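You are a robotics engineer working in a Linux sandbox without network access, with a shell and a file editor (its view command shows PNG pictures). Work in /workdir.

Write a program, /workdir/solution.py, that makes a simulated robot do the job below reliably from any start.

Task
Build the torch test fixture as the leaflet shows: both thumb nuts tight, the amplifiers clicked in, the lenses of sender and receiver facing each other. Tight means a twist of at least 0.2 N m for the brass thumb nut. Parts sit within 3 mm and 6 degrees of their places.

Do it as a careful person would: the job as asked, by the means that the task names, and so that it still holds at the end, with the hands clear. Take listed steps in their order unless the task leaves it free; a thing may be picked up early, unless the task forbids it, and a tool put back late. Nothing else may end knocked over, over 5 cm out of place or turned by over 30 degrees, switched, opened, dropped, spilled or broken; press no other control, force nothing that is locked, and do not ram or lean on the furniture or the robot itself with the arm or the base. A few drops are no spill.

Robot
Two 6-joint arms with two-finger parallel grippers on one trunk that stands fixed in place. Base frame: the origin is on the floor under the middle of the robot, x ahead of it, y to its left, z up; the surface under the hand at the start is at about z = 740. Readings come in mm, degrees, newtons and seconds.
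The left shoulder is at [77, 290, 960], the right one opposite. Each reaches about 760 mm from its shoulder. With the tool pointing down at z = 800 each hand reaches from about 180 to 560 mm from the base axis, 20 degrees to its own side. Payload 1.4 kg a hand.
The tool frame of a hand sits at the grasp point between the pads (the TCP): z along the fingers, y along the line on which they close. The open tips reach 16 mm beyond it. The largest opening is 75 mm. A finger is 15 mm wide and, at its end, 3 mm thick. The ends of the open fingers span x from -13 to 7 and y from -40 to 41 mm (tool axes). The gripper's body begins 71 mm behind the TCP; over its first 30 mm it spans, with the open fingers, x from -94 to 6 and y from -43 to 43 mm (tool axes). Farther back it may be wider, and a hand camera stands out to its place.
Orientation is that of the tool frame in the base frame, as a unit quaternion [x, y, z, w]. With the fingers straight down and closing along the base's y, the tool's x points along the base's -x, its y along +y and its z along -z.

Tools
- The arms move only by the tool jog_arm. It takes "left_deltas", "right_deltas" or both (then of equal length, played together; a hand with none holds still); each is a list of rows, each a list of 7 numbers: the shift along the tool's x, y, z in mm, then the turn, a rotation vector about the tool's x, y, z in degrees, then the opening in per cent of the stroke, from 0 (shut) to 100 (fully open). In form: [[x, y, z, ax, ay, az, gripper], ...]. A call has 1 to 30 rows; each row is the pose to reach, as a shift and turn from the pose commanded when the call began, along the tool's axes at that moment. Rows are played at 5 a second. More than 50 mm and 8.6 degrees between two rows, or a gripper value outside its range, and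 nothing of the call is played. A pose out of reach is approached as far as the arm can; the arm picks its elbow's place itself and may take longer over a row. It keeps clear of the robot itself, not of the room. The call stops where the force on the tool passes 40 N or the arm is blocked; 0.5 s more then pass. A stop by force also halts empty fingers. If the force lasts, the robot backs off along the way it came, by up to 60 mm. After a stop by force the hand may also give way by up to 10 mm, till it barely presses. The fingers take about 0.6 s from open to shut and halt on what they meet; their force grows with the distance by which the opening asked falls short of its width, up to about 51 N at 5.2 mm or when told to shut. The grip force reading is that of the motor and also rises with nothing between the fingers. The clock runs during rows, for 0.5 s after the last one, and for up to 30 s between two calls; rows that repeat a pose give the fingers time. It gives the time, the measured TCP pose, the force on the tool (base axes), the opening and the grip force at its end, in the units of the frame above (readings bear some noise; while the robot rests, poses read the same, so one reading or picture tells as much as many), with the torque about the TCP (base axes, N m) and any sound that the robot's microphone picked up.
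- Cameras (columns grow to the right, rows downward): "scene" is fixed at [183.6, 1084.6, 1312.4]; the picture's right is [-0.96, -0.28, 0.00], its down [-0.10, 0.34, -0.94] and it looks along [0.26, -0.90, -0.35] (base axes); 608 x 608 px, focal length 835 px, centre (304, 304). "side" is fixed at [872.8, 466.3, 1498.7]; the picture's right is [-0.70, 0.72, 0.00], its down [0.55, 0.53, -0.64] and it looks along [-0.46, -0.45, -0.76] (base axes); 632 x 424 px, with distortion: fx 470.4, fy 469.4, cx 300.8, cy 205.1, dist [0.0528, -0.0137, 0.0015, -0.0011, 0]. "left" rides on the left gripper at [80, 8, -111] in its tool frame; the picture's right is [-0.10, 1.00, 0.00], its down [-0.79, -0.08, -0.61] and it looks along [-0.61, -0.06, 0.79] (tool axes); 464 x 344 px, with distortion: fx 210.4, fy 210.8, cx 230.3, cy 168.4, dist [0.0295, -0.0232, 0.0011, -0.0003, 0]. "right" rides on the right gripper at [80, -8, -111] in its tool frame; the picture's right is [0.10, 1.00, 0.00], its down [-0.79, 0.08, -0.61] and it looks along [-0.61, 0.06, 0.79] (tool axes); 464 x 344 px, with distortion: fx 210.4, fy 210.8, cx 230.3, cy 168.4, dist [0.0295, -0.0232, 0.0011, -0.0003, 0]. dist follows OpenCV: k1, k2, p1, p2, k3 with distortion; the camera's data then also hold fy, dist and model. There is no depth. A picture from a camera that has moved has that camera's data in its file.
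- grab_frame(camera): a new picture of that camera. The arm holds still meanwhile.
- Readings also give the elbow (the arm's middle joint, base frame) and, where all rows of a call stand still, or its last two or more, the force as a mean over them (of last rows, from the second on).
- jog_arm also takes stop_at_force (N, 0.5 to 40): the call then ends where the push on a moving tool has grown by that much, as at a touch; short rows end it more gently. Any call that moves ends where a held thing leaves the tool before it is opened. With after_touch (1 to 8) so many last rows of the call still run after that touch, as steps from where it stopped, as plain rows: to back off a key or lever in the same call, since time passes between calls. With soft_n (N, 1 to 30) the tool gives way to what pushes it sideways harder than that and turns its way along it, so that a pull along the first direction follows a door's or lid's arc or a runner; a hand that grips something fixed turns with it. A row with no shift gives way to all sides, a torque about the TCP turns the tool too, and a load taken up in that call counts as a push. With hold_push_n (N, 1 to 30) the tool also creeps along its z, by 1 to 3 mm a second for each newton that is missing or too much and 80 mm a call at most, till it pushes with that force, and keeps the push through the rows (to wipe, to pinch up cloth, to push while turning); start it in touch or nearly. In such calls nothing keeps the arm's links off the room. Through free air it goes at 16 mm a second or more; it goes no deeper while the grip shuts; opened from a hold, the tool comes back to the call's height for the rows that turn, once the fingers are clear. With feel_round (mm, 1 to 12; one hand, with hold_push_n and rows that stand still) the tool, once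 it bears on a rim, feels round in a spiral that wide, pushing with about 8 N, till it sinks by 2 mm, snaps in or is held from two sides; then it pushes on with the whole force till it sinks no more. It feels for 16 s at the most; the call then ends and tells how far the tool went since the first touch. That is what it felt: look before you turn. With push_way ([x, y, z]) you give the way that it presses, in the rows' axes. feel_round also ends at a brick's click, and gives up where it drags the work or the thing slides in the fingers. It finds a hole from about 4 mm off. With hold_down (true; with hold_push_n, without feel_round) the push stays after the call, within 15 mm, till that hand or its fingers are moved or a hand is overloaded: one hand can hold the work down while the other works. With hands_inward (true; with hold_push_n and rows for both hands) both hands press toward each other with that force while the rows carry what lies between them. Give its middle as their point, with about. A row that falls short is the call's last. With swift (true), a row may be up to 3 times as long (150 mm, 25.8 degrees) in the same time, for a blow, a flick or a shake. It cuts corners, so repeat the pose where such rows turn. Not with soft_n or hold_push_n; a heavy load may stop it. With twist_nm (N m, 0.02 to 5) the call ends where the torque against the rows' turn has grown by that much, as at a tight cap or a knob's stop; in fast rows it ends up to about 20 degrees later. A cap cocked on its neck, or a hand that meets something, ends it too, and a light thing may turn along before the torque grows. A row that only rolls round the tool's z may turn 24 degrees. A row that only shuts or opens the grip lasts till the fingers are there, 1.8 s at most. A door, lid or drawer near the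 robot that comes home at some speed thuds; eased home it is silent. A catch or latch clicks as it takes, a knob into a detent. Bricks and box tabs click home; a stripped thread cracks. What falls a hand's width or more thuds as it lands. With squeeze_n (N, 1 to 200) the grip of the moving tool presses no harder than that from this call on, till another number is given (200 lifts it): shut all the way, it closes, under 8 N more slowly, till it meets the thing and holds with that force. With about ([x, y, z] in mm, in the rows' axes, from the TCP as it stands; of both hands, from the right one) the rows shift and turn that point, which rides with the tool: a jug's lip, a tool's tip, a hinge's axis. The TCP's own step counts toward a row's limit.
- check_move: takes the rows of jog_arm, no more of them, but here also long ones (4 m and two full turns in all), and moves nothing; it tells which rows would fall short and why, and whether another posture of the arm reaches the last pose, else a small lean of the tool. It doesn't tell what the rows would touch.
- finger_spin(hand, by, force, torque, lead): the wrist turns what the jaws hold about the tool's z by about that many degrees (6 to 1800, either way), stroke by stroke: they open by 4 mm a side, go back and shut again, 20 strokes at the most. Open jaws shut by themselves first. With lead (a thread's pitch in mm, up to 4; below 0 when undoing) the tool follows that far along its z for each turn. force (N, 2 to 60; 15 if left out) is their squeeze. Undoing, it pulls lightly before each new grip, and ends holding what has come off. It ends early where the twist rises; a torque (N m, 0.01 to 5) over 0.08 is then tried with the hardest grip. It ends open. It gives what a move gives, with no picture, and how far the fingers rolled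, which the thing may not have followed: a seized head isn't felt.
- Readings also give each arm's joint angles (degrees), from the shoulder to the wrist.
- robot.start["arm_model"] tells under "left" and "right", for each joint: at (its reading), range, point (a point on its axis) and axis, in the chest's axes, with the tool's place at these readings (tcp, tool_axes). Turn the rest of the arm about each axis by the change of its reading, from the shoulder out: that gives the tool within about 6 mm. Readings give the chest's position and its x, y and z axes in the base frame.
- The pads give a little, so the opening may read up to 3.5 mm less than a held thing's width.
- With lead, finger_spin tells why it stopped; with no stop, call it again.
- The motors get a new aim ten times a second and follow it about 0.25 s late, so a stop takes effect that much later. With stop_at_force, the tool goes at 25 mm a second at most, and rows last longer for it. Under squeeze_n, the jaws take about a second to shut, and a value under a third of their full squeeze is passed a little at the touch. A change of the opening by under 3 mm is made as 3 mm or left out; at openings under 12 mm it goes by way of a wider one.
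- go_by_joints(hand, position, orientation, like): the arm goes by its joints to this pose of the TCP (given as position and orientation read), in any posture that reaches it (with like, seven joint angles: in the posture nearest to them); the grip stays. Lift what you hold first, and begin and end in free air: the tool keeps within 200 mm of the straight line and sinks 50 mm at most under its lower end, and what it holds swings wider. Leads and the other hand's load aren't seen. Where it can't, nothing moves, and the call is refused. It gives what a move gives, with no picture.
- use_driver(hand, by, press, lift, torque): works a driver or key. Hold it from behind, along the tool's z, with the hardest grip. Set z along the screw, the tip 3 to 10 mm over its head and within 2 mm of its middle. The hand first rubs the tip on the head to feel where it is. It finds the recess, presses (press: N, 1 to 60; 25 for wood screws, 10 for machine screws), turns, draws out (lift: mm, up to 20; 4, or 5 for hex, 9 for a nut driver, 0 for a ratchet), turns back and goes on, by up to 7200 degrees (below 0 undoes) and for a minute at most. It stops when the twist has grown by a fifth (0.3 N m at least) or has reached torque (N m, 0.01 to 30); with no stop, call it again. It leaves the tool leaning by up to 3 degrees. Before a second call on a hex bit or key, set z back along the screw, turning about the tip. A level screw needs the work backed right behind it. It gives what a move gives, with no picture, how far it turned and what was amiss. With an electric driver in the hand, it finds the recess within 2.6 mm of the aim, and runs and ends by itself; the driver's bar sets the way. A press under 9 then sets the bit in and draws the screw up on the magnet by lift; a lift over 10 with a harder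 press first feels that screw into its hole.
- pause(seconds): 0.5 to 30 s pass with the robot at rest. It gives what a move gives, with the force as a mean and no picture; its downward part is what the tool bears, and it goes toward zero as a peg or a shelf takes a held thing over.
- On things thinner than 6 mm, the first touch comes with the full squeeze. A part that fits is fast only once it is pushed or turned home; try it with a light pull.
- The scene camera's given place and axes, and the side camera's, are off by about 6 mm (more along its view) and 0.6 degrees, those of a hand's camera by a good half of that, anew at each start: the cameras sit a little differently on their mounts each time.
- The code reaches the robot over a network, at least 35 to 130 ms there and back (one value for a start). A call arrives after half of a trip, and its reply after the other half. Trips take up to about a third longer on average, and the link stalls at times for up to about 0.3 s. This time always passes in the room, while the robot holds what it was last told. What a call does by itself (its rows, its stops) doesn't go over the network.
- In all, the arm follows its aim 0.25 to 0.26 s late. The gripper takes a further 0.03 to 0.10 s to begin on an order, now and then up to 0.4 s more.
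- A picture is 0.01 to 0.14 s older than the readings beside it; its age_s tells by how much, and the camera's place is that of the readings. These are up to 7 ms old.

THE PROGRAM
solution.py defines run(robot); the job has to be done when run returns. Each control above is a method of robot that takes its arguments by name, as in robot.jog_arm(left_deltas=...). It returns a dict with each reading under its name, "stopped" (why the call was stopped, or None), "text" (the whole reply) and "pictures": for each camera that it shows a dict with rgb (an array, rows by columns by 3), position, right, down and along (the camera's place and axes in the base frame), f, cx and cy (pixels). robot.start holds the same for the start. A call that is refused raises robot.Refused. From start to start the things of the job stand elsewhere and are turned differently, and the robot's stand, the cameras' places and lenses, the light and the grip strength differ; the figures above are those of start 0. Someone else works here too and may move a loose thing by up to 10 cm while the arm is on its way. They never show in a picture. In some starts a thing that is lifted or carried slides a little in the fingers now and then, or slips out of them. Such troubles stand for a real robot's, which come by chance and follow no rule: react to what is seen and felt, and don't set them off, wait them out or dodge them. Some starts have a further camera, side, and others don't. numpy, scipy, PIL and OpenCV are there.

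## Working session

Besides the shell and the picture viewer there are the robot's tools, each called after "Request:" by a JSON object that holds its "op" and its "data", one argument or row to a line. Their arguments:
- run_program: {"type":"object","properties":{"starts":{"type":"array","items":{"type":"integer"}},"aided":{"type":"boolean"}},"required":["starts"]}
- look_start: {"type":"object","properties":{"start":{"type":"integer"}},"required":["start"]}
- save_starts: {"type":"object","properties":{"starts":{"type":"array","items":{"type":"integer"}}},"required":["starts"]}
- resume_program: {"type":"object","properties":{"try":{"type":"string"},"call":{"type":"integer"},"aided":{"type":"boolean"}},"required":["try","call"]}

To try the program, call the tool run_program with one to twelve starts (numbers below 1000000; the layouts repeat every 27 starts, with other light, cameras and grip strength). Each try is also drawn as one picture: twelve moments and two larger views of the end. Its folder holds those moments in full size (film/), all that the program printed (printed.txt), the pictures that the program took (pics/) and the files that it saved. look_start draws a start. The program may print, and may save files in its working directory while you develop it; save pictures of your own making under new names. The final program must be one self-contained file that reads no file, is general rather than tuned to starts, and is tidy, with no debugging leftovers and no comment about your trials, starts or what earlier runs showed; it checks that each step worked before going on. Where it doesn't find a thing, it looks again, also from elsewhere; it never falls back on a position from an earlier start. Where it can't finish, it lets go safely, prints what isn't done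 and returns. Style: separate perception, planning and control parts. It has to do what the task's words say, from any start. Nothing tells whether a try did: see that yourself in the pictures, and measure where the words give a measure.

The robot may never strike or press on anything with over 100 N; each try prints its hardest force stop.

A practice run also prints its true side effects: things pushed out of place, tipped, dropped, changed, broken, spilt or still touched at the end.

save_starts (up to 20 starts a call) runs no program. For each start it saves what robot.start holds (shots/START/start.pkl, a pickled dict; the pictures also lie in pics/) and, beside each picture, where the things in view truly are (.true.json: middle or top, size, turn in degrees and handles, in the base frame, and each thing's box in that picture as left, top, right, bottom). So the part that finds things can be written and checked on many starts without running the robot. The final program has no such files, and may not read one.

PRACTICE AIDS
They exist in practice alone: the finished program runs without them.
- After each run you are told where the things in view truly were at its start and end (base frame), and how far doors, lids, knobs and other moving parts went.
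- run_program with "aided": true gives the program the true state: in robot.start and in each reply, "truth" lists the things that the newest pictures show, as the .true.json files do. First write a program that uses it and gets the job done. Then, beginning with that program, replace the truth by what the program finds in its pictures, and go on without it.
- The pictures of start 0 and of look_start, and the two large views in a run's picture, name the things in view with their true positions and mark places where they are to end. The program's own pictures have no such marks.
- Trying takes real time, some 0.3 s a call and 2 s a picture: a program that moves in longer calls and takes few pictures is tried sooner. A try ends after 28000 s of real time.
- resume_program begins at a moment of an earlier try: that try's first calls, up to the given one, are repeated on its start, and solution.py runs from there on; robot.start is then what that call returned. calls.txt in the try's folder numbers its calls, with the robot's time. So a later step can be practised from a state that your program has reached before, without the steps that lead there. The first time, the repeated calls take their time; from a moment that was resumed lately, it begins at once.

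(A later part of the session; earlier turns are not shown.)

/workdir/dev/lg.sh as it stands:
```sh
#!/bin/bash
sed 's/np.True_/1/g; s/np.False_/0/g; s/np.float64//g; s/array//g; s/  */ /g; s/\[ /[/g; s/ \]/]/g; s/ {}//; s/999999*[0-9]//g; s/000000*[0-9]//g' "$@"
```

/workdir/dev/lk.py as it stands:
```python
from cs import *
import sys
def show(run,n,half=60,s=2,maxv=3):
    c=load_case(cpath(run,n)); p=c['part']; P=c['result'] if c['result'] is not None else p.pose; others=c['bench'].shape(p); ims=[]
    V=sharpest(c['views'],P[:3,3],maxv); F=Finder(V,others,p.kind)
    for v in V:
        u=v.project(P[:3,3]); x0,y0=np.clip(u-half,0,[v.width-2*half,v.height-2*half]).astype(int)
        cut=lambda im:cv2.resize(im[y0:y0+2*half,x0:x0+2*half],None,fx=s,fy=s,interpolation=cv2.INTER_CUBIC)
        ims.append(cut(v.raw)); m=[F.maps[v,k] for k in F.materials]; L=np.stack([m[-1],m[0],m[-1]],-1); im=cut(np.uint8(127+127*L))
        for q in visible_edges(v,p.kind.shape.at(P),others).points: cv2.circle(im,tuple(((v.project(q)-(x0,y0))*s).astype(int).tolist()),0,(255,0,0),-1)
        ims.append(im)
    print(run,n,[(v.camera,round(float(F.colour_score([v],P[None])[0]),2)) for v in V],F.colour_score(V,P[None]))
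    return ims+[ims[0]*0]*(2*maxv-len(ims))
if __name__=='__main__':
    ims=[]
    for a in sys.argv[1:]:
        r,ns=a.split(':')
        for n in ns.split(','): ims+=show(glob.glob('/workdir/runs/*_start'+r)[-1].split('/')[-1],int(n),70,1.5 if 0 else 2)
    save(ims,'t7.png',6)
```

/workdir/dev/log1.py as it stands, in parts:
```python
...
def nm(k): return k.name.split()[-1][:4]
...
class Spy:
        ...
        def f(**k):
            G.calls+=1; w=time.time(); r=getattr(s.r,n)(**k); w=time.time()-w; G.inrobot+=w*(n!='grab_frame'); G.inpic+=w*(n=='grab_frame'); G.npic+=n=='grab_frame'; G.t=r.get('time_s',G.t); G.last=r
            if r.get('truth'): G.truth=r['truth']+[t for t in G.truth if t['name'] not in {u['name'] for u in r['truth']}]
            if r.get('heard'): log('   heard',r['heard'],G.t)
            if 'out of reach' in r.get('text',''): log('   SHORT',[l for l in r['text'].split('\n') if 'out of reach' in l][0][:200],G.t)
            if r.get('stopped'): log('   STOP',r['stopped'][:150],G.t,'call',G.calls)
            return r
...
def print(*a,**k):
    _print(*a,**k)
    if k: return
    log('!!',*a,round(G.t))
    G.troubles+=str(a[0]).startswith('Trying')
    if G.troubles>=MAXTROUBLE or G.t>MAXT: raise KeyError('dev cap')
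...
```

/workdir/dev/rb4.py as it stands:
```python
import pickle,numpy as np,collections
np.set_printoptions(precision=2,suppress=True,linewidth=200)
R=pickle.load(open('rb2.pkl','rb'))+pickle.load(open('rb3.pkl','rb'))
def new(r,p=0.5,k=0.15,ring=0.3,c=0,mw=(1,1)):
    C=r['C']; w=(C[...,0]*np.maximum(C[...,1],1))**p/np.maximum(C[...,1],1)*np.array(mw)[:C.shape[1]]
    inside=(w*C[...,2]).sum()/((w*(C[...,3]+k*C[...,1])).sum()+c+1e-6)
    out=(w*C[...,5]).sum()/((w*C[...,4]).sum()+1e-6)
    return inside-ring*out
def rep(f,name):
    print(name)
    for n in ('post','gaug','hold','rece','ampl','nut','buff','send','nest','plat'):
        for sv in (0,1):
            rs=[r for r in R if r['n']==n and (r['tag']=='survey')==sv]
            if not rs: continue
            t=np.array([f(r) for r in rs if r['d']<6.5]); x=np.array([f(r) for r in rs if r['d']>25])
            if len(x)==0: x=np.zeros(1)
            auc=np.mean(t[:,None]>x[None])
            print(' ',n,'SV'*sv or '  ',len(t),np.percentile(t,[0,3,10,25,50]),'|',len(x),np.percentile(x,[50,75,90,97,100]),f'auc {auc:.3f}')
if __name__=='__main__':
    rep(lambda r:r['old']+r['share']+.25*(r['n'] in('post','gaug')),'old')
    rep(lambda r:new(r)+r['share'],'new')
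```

```bash
cd /workdir/dev && cat > rb5.py <<'EOF'
from rb4 import *
import itertools
def auc(f):
    o=[]
    for n in ('post','gaug','hold'):
        rs=[r for r in R if r['n']==n]; t=np.array([f(r) for r in rs if r['d']<6.5]); x=np.array([f(r) for r in rs if r['d']>25])
        o+=[np.mean(t[:,None]>x[None])*100,np.percentile(t,5),np.percentile(x,97)]
    return np.array(o)
for p,k,ring,sw in itertools.product((0.25,0.5,1),(0.15,),(0.3,0.6),(0.6,1,1.5)): print(p,k,ring,sw,auc(lambda r:new(r,p,k,ring)+sw*r['share']))
for k in (0.05,0.3): print(k,auc(lambda r:new(r,.5,k,.3)+r['share']))
for mw in ((1,.5),(1,.25)): print(mw,auc(lambda r:new(r,.5,.15,.3,0,mw)+r['share']))
for n in ('post','gaug','hold','buff','nest'):
    rs=[r for r in R if r['n']==n]; f=lambda r:new(r)+r['share']; nm=lambda r:(str(r['f']).split('start')[-1].replace('/case_',':')[:7],r['tag'],int(r['seated']),round(r['d']),round(new(r),2),round(r['share'],2))
    print(n,'low',*[nm(r) for r in sorted([r for r in rs if r['d']<6.5],key=f)[:7]]); print('  high',*[nm(r) for r in sorted([r for r in rs if r['d']>25],key=f)[-6:]])
EOF
python3 rb5.py | sed 's/np.float64//g'
```

```text
0.25 0.15 0.3 0.6 [97.61  0.71  0.79 99.47  0.69  0.66 94.72  0.32  0.69]
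0.25 0.15 0.3 1 [97.38  0.73  0.87 99.56  0.8   0.71 97.23  0.59  0.78]
0.25 0.15 0.3 1.5 [97.08  0.77  0.98 99.53  0.95  0.79 98.29  0.93  0.88]
0.25 0.15 0.6 0.6 [98.85  0.71  0.71 99.76  0.67  0.6  95.55  0.32  0.64]
0.25 0.15 0.6 1 [98.66  0.73  0.79 99.78  0.78  0.67 97.39  0.59  0.73]
0.25 0.15 0.6 1.5 [98.26  0.76  0.91 99.7   0.94  0.74 98.4   0.93  0.85]
0.5 0.15 0.3 0.6 [97.56  0.71  0.79 99.48  0.68  0.64 94.59  0.32  0.7 ]
0.5 0.15 0.3 1 [97.39  0.73  0.87 99.55  0.78  0.69 97.26  0.59  0.78]
0.5 0.15 0.3 1.5 [97.02  0.77  0.98 99.52  0.92  0.75 98.29  0.93  0.89]
0.5 0.15 0.6 0.6 [98.84  0.7   0.71 99.76  0.67  0.58 95.43  0.32  0.65]
0.5 0.15 0.6 1 [98.63  0.73  0.79 99.74  0.76  0.63 97.42  0.59  0.74]
0.5 0.15 0.6 1.5 [98.17  0.76  0.91 99.68  0.92  0.73 98.39  0.93  0.85]
1 0.15 0.3 0.6 [97.3   0.71  0.79 99.08  0.58  0.61 94.44  0.31  0.72]
1 0.15 0.3 1 [97.24  0.73  0.86 99.29  0.7   0.67 97.22  0.57  0.81]
1 0.15 0.3 1.5 [96.98  0.77  0.97 99.24  0.83  0.76 98.23  0.92  0.91]
1 0.15 0.6 0.6 [98.74  0.7   0.72 99.41  0.57  0.57 95.03  0.31  0.68]
1 0.15 0.6 1 [98.54  0.73  0.79 99.47  0.7   0.65 97.39  0.57  0.76]
1 0.15 0.6 1.5 [98.12  0.76  0.9  99.37  0.83  0.74 98.37  0.92  0.87]
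0.05 [97.6   0.88  0.98 99.32  0.89  0.81 96.24  0.5   0.96]
0.3 [97.2   0.6   0.76 99.6   0.67  0.57 97.8   0.62  0.63]
(1, 0.5) [97.39  0.73  0.87 99.39  0.81  0.75 97.26  0.59  0.78]
(1, 0.25) [97.39  0.73  0.87 99.13  0.85  0.8  97.26  0.59  0.78]
post low ('88:146_', 'real', 1, 1, (0.0), (0.59)) ('92:117_', 'real', 1, 1, (0.07), (0.54)) ('88:158_', 'real', 1, 1, (0.0), (0.61)) ('154:003', 'real', 0, 3, (0.64), (0.01)) ('154:103', 'real', 0, 5, (0.66), (0.04)) ('154:199', 'real', 0, 5, (0.68), (0.05)) ('154:143', 'real', 0, 5, (0.68), (0.05))
  high ('3', 'survey', 0, 536, (0.69), (0.18)) ('7', 'survey', 0, 513, (0.59), (0.28)) ('21', 'survey', 0, 355, (0.65), (0.23)) ('0', 'survey', 0, 433, (0.69), (0.21)) ('142:118', 'real', 0, 34, (0.46), (0.45)) ('11', 'survey', 0, 514, (0.7), (0.21))
gaug low ('143:008', 'real', 0, 2, (0.38), (0.13)) ('143:199', 'real', 0, 1, (0.55), (0.05)) ('143:112', 'real', 0, 1, (0.52), (0.08)) ('91:087_', 'real', 1, 3, (0.52), (0.14)) ('143:096', 'real', 0, 5, (0.4), (0.34)) ('92:135_', 'real', 1, 1, (0.66), (0.09)) ('142:010', 'real', 0, 2, (0.63), (0.14))
  high ('11', 'survey', 0, 268, (0.56), (0.11)) ('19', 'survey', 0, 244, (0.57), (0.12)) ('16', 'survey', 0, 168, (0.56), (0.16)) ('4', 'survey', 0, 175, (0.49), (0.25)) ('24', 'survey', 0, 120, (0.6), (0.17)) ('6', 'survey', 0, 223, (0.64), (0.21))
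hold low ('87:006_', 'real', 0, 0, (-0.77), (0.38)) ('87:007_', 'real', 0, 0, (-0.77), (0.43)) ('87:008_', 'real', 0, 0, (-0.3), (0.53)) ('88:190_', 'real', 1, 1, (-0.2), (0.55)) ('142:011', 'real', 0, 1, (-0.24), (0.63)) ('143:103', 'real', 1, 1, (-0.03), (0.6)) ('83:086_', 'real', 1, 1, (-0.13), (0.7))
  high ('5', 'survey', 0, 298, (0.59), (0.17)) ('12', 'survey', 0, 35, (0.53), (0.24)) ('81:005_', 'fake', 0, 107, (0.59), (0.19)) ('12', 'survey', 0, 32, (0.55), (0.24)) ('12', 'survey', 0, 30, (0.62), (0.21)) ('26', 'survey', 0, 31, (0.7), (0.31))
buff low ('87:026_', 'real', 0, 2, (0.0), (0.0)) ('87:005_', 'real', 0, 2, (0.64), (0.36)) ('88:045_', 'real', 0, 2, (0.72), (0.32)) ('142:021', 'real', 1, 0, (0.83), (0.38)) ('154:012', 'real', 1, 0, (0.86), (0.36)) ('83:013_', 'real', 1, 1, (0.82), (0.46)) ('85:003_', 'real', 0, 2, (0.85), (0.44))
  high ('90:009_', 'fake', 0, 43, (-0.87), (0.0)) ('87:005_', 'fake', 0, 63, (-0.86), (0.0)) ('85:003_', 'fake', 0, 44, (-0.86), (0.03)) ('143:017', 'fake', 0, 40, (-0.84), (0.04)) ('91:012_', 'fake', 0, 68, (0.0), (0.0)) ('87:026_', 'fake', 0, 43, (0.0), (0.0))
nest low ('161:002', 'real', 0, 5, (0.39), (0.14)) ('161:004', 'real', 0, 2, (0.65), (0.28)) ('82:183_', 'real', 1, 1, (0.77), (0.43)) ('84:070_', 'real', 1, 2, (0.83), (0.45)) ('142:075', 'real', 1, 1, (0.82), (0.48)) ('142:072', 'real', 0, 2, (0.86), (0.46)) ('83:066_', 'real', 1, 1, (0.84), (0.52))
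  high ('153:068', 'fake', 0, 87, (-0.87), (0.02)) ('154:082', 'fake', 0, 88, (-0.85), (0.02)) ('91:075_', 'fake', 0, 66, (-0.84), (0.02)) ('142:072', 'fake', 0, 58, (-0.76), (0.01)) ('90:064_', 'fake', 0, 76, (-0.6), (0.0)) ('161:002', 'fake', 0, 38, (0.01), (0.11))
```

```bash
cd /workdir/dev && export OMP_NUM_THREADS=1; python3 lk.py 87:6 88:190 142:11 143:103 88:146
```

```text
Traceback (most recent call last):
  File "/workdir/dev/lk.py", line 18, in <module>
    for n in ns.split(','): ims+=show(glob.glob('/workdir/runs/*_start'+r)[-1].split('/')[-1],int(n),70,1.5 if 0 else 2)
                                 ~~~~^^^^^^^^^^^^^^^^^^^^^^^^^^^^^^^^^^^^^^^^^^^^^^^^^^^^^^^^^^^^^^^^^^^^^^^^^^^^^^^^^^^
  File "/workdir/dev/lk.py", line 4, in show
    c=load_case(cpath(run,n)); p=c['part']; P=c['result'] if c['result'] is not None else p.pose; others=c['bench'].shape(p); ims=[]
                ~~~~~^^^^^^^
  File "/workdir/dev/cs.py", line 14, in cpath
    def cpath(run,n): return glob.glob(f'/workdir/runs/{run}/case_{n:03d}_*.pkl')[0]
                             ~~~~~~~~~~~~~~~~~~~~~~~~~~~~~~~~~~~~~~~~~~~~~~~~~~~~^^^
IndexError: list index out of range
```

View /workdir/v/t7.png

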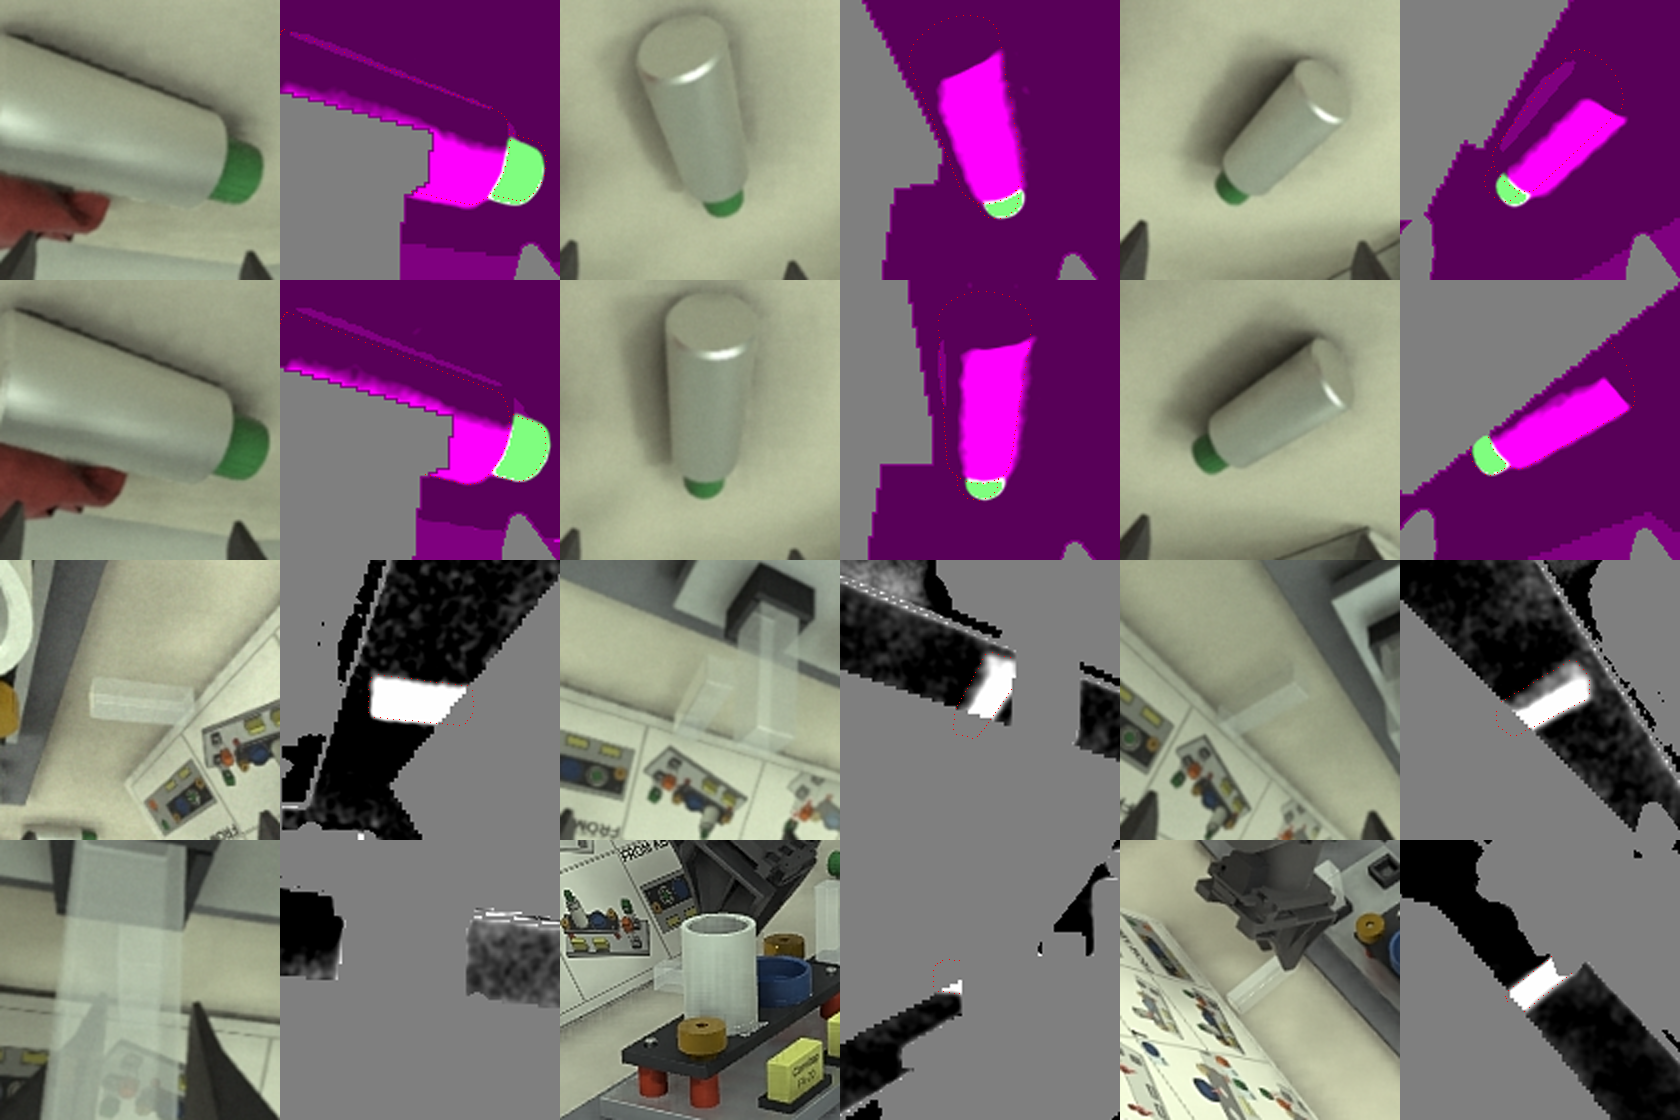

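```bash
cd /workdir/dev && export OMP_NUM_THREADS=1; sed -i "s#glob.glob('/workdir/runs/\*_start'+r)\[-1\]#sorted(glob.glob('/workdir/runs/*_start'+r+'/case_%03d*'%int(n)))[-1].rsplit('/',1)[0]#" lk.py; python3 lk.py 87:6 88:190 142:11 143:103
```

```text
020_start87 6 [('right', -0.4)] [-0.4]
020_start88 190 [('right', -0.02)] [-0.]
027_start142 11 [('right', -0.1)] [-0.1]
027_start143 103 [('right', 0.03)] [0.]
```

View /workdir/v/t7.png

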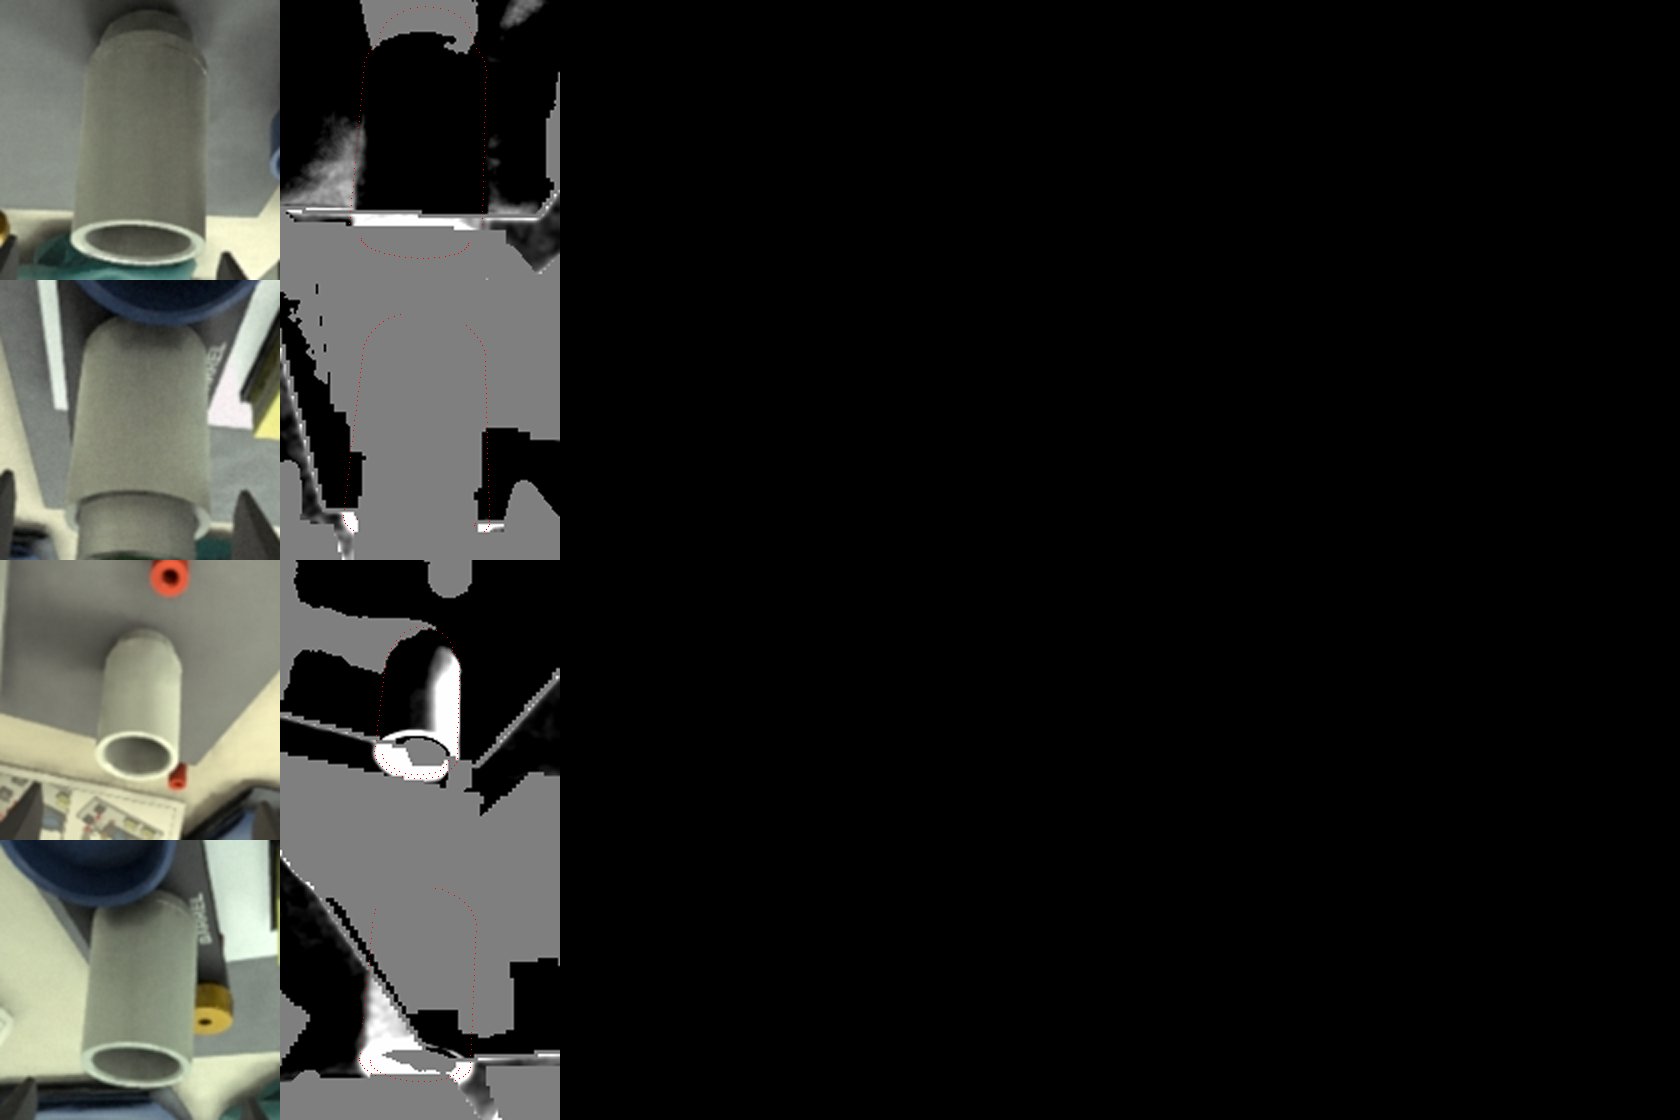

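```bash
cd /workdir/dev && cat > rb5.py <<'EOF'
from rb4 import *
f=lambda r:r['share']+max(new(r,.5,.15,.6),2*r['share']-.35)
rep(f,'x')
for n in ('post','gaug','hold','buff','nest'):
    rs=[r for r in R if r['n']==n]; nm=lambda r:(str(r['f']).split('start')[-1].replace('/case_',':')[:7],r['tag'],int(r['seated']),round(r['d']),round(new(r,.5,.15,.6),2),round(r['share'],2))
    print(n,'low',*[nm(r) for r in sorted([r for r in rs if r['d']<6.5],key=f)[:7]]); print('  high',*[nm(r) for r in sorted([r for r in rs if r['d']>25],key=f)[-6:]])
EOF
python3 rb5.py | sed 's/np.float64//g'
```

```text
x
  post    107 [0.61 0.72 0.74 0.89 0.99] | 90 [-0.22  0.    0.02  0.58  1.01] auc 0.993
  post SV 57 [0.78 0.82 0.9  0.98 1.22] | 94 [0.5  0.66 0.78 0.8  0.84] auc 0.997
  gaug    101 [0.5  0.66 0.84 0.98 1.1 ] | 94 [-0.13  0.    0.42  0.57  1.17] auc 0.991
  gaug SV 26 [0.78 0.8  0.85 0.89 0.96] | 43 [0.44 0.55 0.63 0.73 0.77] auc 1.000
  hold    87 [0.79 1.23 1.34 1.51 1.59] | 27 [-0.07  0.13  0.22  0.68  0.76] auc 1.000
  hold SV 45 [1.28 1.32 1.34 1.4  1.63] | 82 [0.19 0.41 0.63 0.76 0.98] auc 1.000
  rece    25 [0.88 0.93 1.1  1.18 1.29] | 30 [-0.35 -0.35 -0.31 -0.1   0.63] auc 1.000
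  rece SV 39 [0.9  0.94 1.04 1.19 1.32] | 23 [0.41 0.6  0.64 0.69 0.77] auc 1.000
  ampl    35 [1.28 1.32 1.37 1.45 1.54] | 26 [-0.35 -0.33 -0.1   0.24  0.39] auc 1.000
  nut    35 [1.02 1.02 1.04 1.14 1.25] | 18 [-0.32 -0.29 -0.24 -0.21 -0.2 ] auc 1.000
  buff    33 [0.   0.96 1.21 1.31 1.38] | 23 [-0.35 -0.35 -0.24  0.    0.  ] auc 0.997
  send    35 [1.2  1.27 1.38 1.45 1.76] | 20 [-0.32 -0.27 -0.26 -0.17 -0.09] auc 1.000
  nest    35 [0.49 0.92 1.29 1.38 1.56] | 14 [-0.33 -0.29 -0.29 -0.1   0.02] auc 1.000
  plat    35 [1.28 1.42 1.44 1.66 1.79] | 18 [-0.03  0.14  0.3   0.73  1.  ] auc 1.000
post low ('154:003', 'real', 0, 3, (0.6), (0.01)) ('154:103', 'real', 0, 5, (0.64), (0.04)) ('154:004', 'real', 0, 3, (0.63), (0.07)) ('154:005', 'real', 0, 3, (0.66), (0.06)) ('154:199', 'real', 0, 5, (0.68), (0.05)) ('154:163', 'real', 0, 5, (0.68), (0.05)) ('154:143', 'real', 0, 5, (0.68), (0.05))
  high ('21', 'survey', 0, 355, (0.56), (0.23)) ('7', 'survey', 0, 513, (0.51), (0.28)) ('25', 'survey', 0, 339, (0.59), (0.23)) ('21', 'survey', 0, 355, (0.59), (0.23)) ('11', 'survey', 0, 514, (0.63), (0.21)) ('142:118', 'real', 0, 34, (0.44), (0.45))
gaug low ('143:008', 'real', 0, 2, (0.38), (0.13)) ('143:199', 'real', 0, 1, (0.55), (0.05)) ('143:112', 'real', 0, 1, (0.52), (0.08)) ('91:087_', 'real', 1, 3, (0.52), (0.14)) ('143:096', 'real', 0, 5, (0.4), (0.34)) ('92:135_', 'real', 1, 1, (0.66), (0.09)) ('142:010', 'real', 0, 2, (0.62), (0.14))
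  high ('11', 'survey', 0, 268, (0.53), (0.11)) ('15', 'survey', 0, 75, (0.49), (0.14)) ('24', 'survey', 0, 120, (0.53), (0.17)) ('4', 'survey', 0, 175, (0.49), (0.25)) ('6', 'survey', 0, 223, (0.55), (0.21)) ('142:081', 'real', 0, 28, (-0.02), (0.51))
hold low ('87:006_', 'real', 0, 0, (-0.78), (0.38)) ('87:007_', 'real', 0, 0, (-0.77), (0.43)) ('143:090', 'real', 0, 2, (0.77), (0.45)) ('142:113', 'real', 1, 3, (0.37), (0.53)) ('143:161', 'real', 1, 1, (0.56), (0.53)) ('87:008_', 'real', 0, 0, (-0.3), (0.53)) ('12', 'survey', 0, 3, (0.75), (0.52))
  high ('5', 'survey', 0, 298, (0.52), (0.17)) ('12', 'survey', 0, 35, (0.51), (0.24)) ('142:011', 'fake', 0, 89, (0.03), (0.37)) ('12', 'survey', 0, 30, (0.56), (0.21)) ('12', 'survey', 0, 32, (0.53), (0.24)) ('26', 'survey', 0, 31, (0.67), (0.31))
buff low ('87:026_', 'real', 0, 2, (0.0), (0.0)) ('87:005_', 'real', 0, 2, (0.64), (0.36)) ('88:045_', 'real', 0, 2, (0.72), (0.32)) ('142:021', 'real', 1, 0, (0.83), (0.38)) ('154:012', 'real', 1, 0, (0.86), (0.36)) ('83:013_', 'real', 1, 1, (0.82), (0.46)) ('85:003_', 'real', 0, 2, (0.85), (0.44))
  high ('89:047_', 'fake', 0, 60, (-0.87), (0.0)) ('90:009_', 'fake', 0, 43, (-0.87), (0.0)) ('85:003_', 'fake', 0, 44, (-0.86), (0.03)) ('143:017', 'fake', 0, 40, (-0.84), (0.04)) ('91:012_', 'fake', 0, 68, (0.0), (0.0)) ('87:026_', 'fake', 0, 43, (0.0), (0.0))
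nest low ('161:002', 'real', 0, 5, (0.34), (0.14)) ('161:004', 'real', 0, 2, (0.64), (0.28)) ('82:183_', 'real', 1, 1, (0.77), (0.43)) ('84:070_', 'real', 1, 2, (0.83), (0.45)) ('142:075', 'real', 1, 1, (0.82), (0.48)) ('142:072', 'real', 0, 2, (0.86), (0.46)) ('83:066_', 'real', 1, 1, (0.84), (0.52))
  high ('161:004', 'fake', 0, 74, (-0.87), (0.01)) ('143:086', 'fake', 0, 86, (-0.87), (0.02)) ('154:082', 'fake', 0, 88, (-0.85), (0.02)) ('91:075_', 'fake', 0, 66, (-0.91), (0.02)) ('153:068', 'fake', 0, 87, (-0.87), (0.02)) ('161:002', 'fake', 0, 38, (-0.08), (0.11))
```

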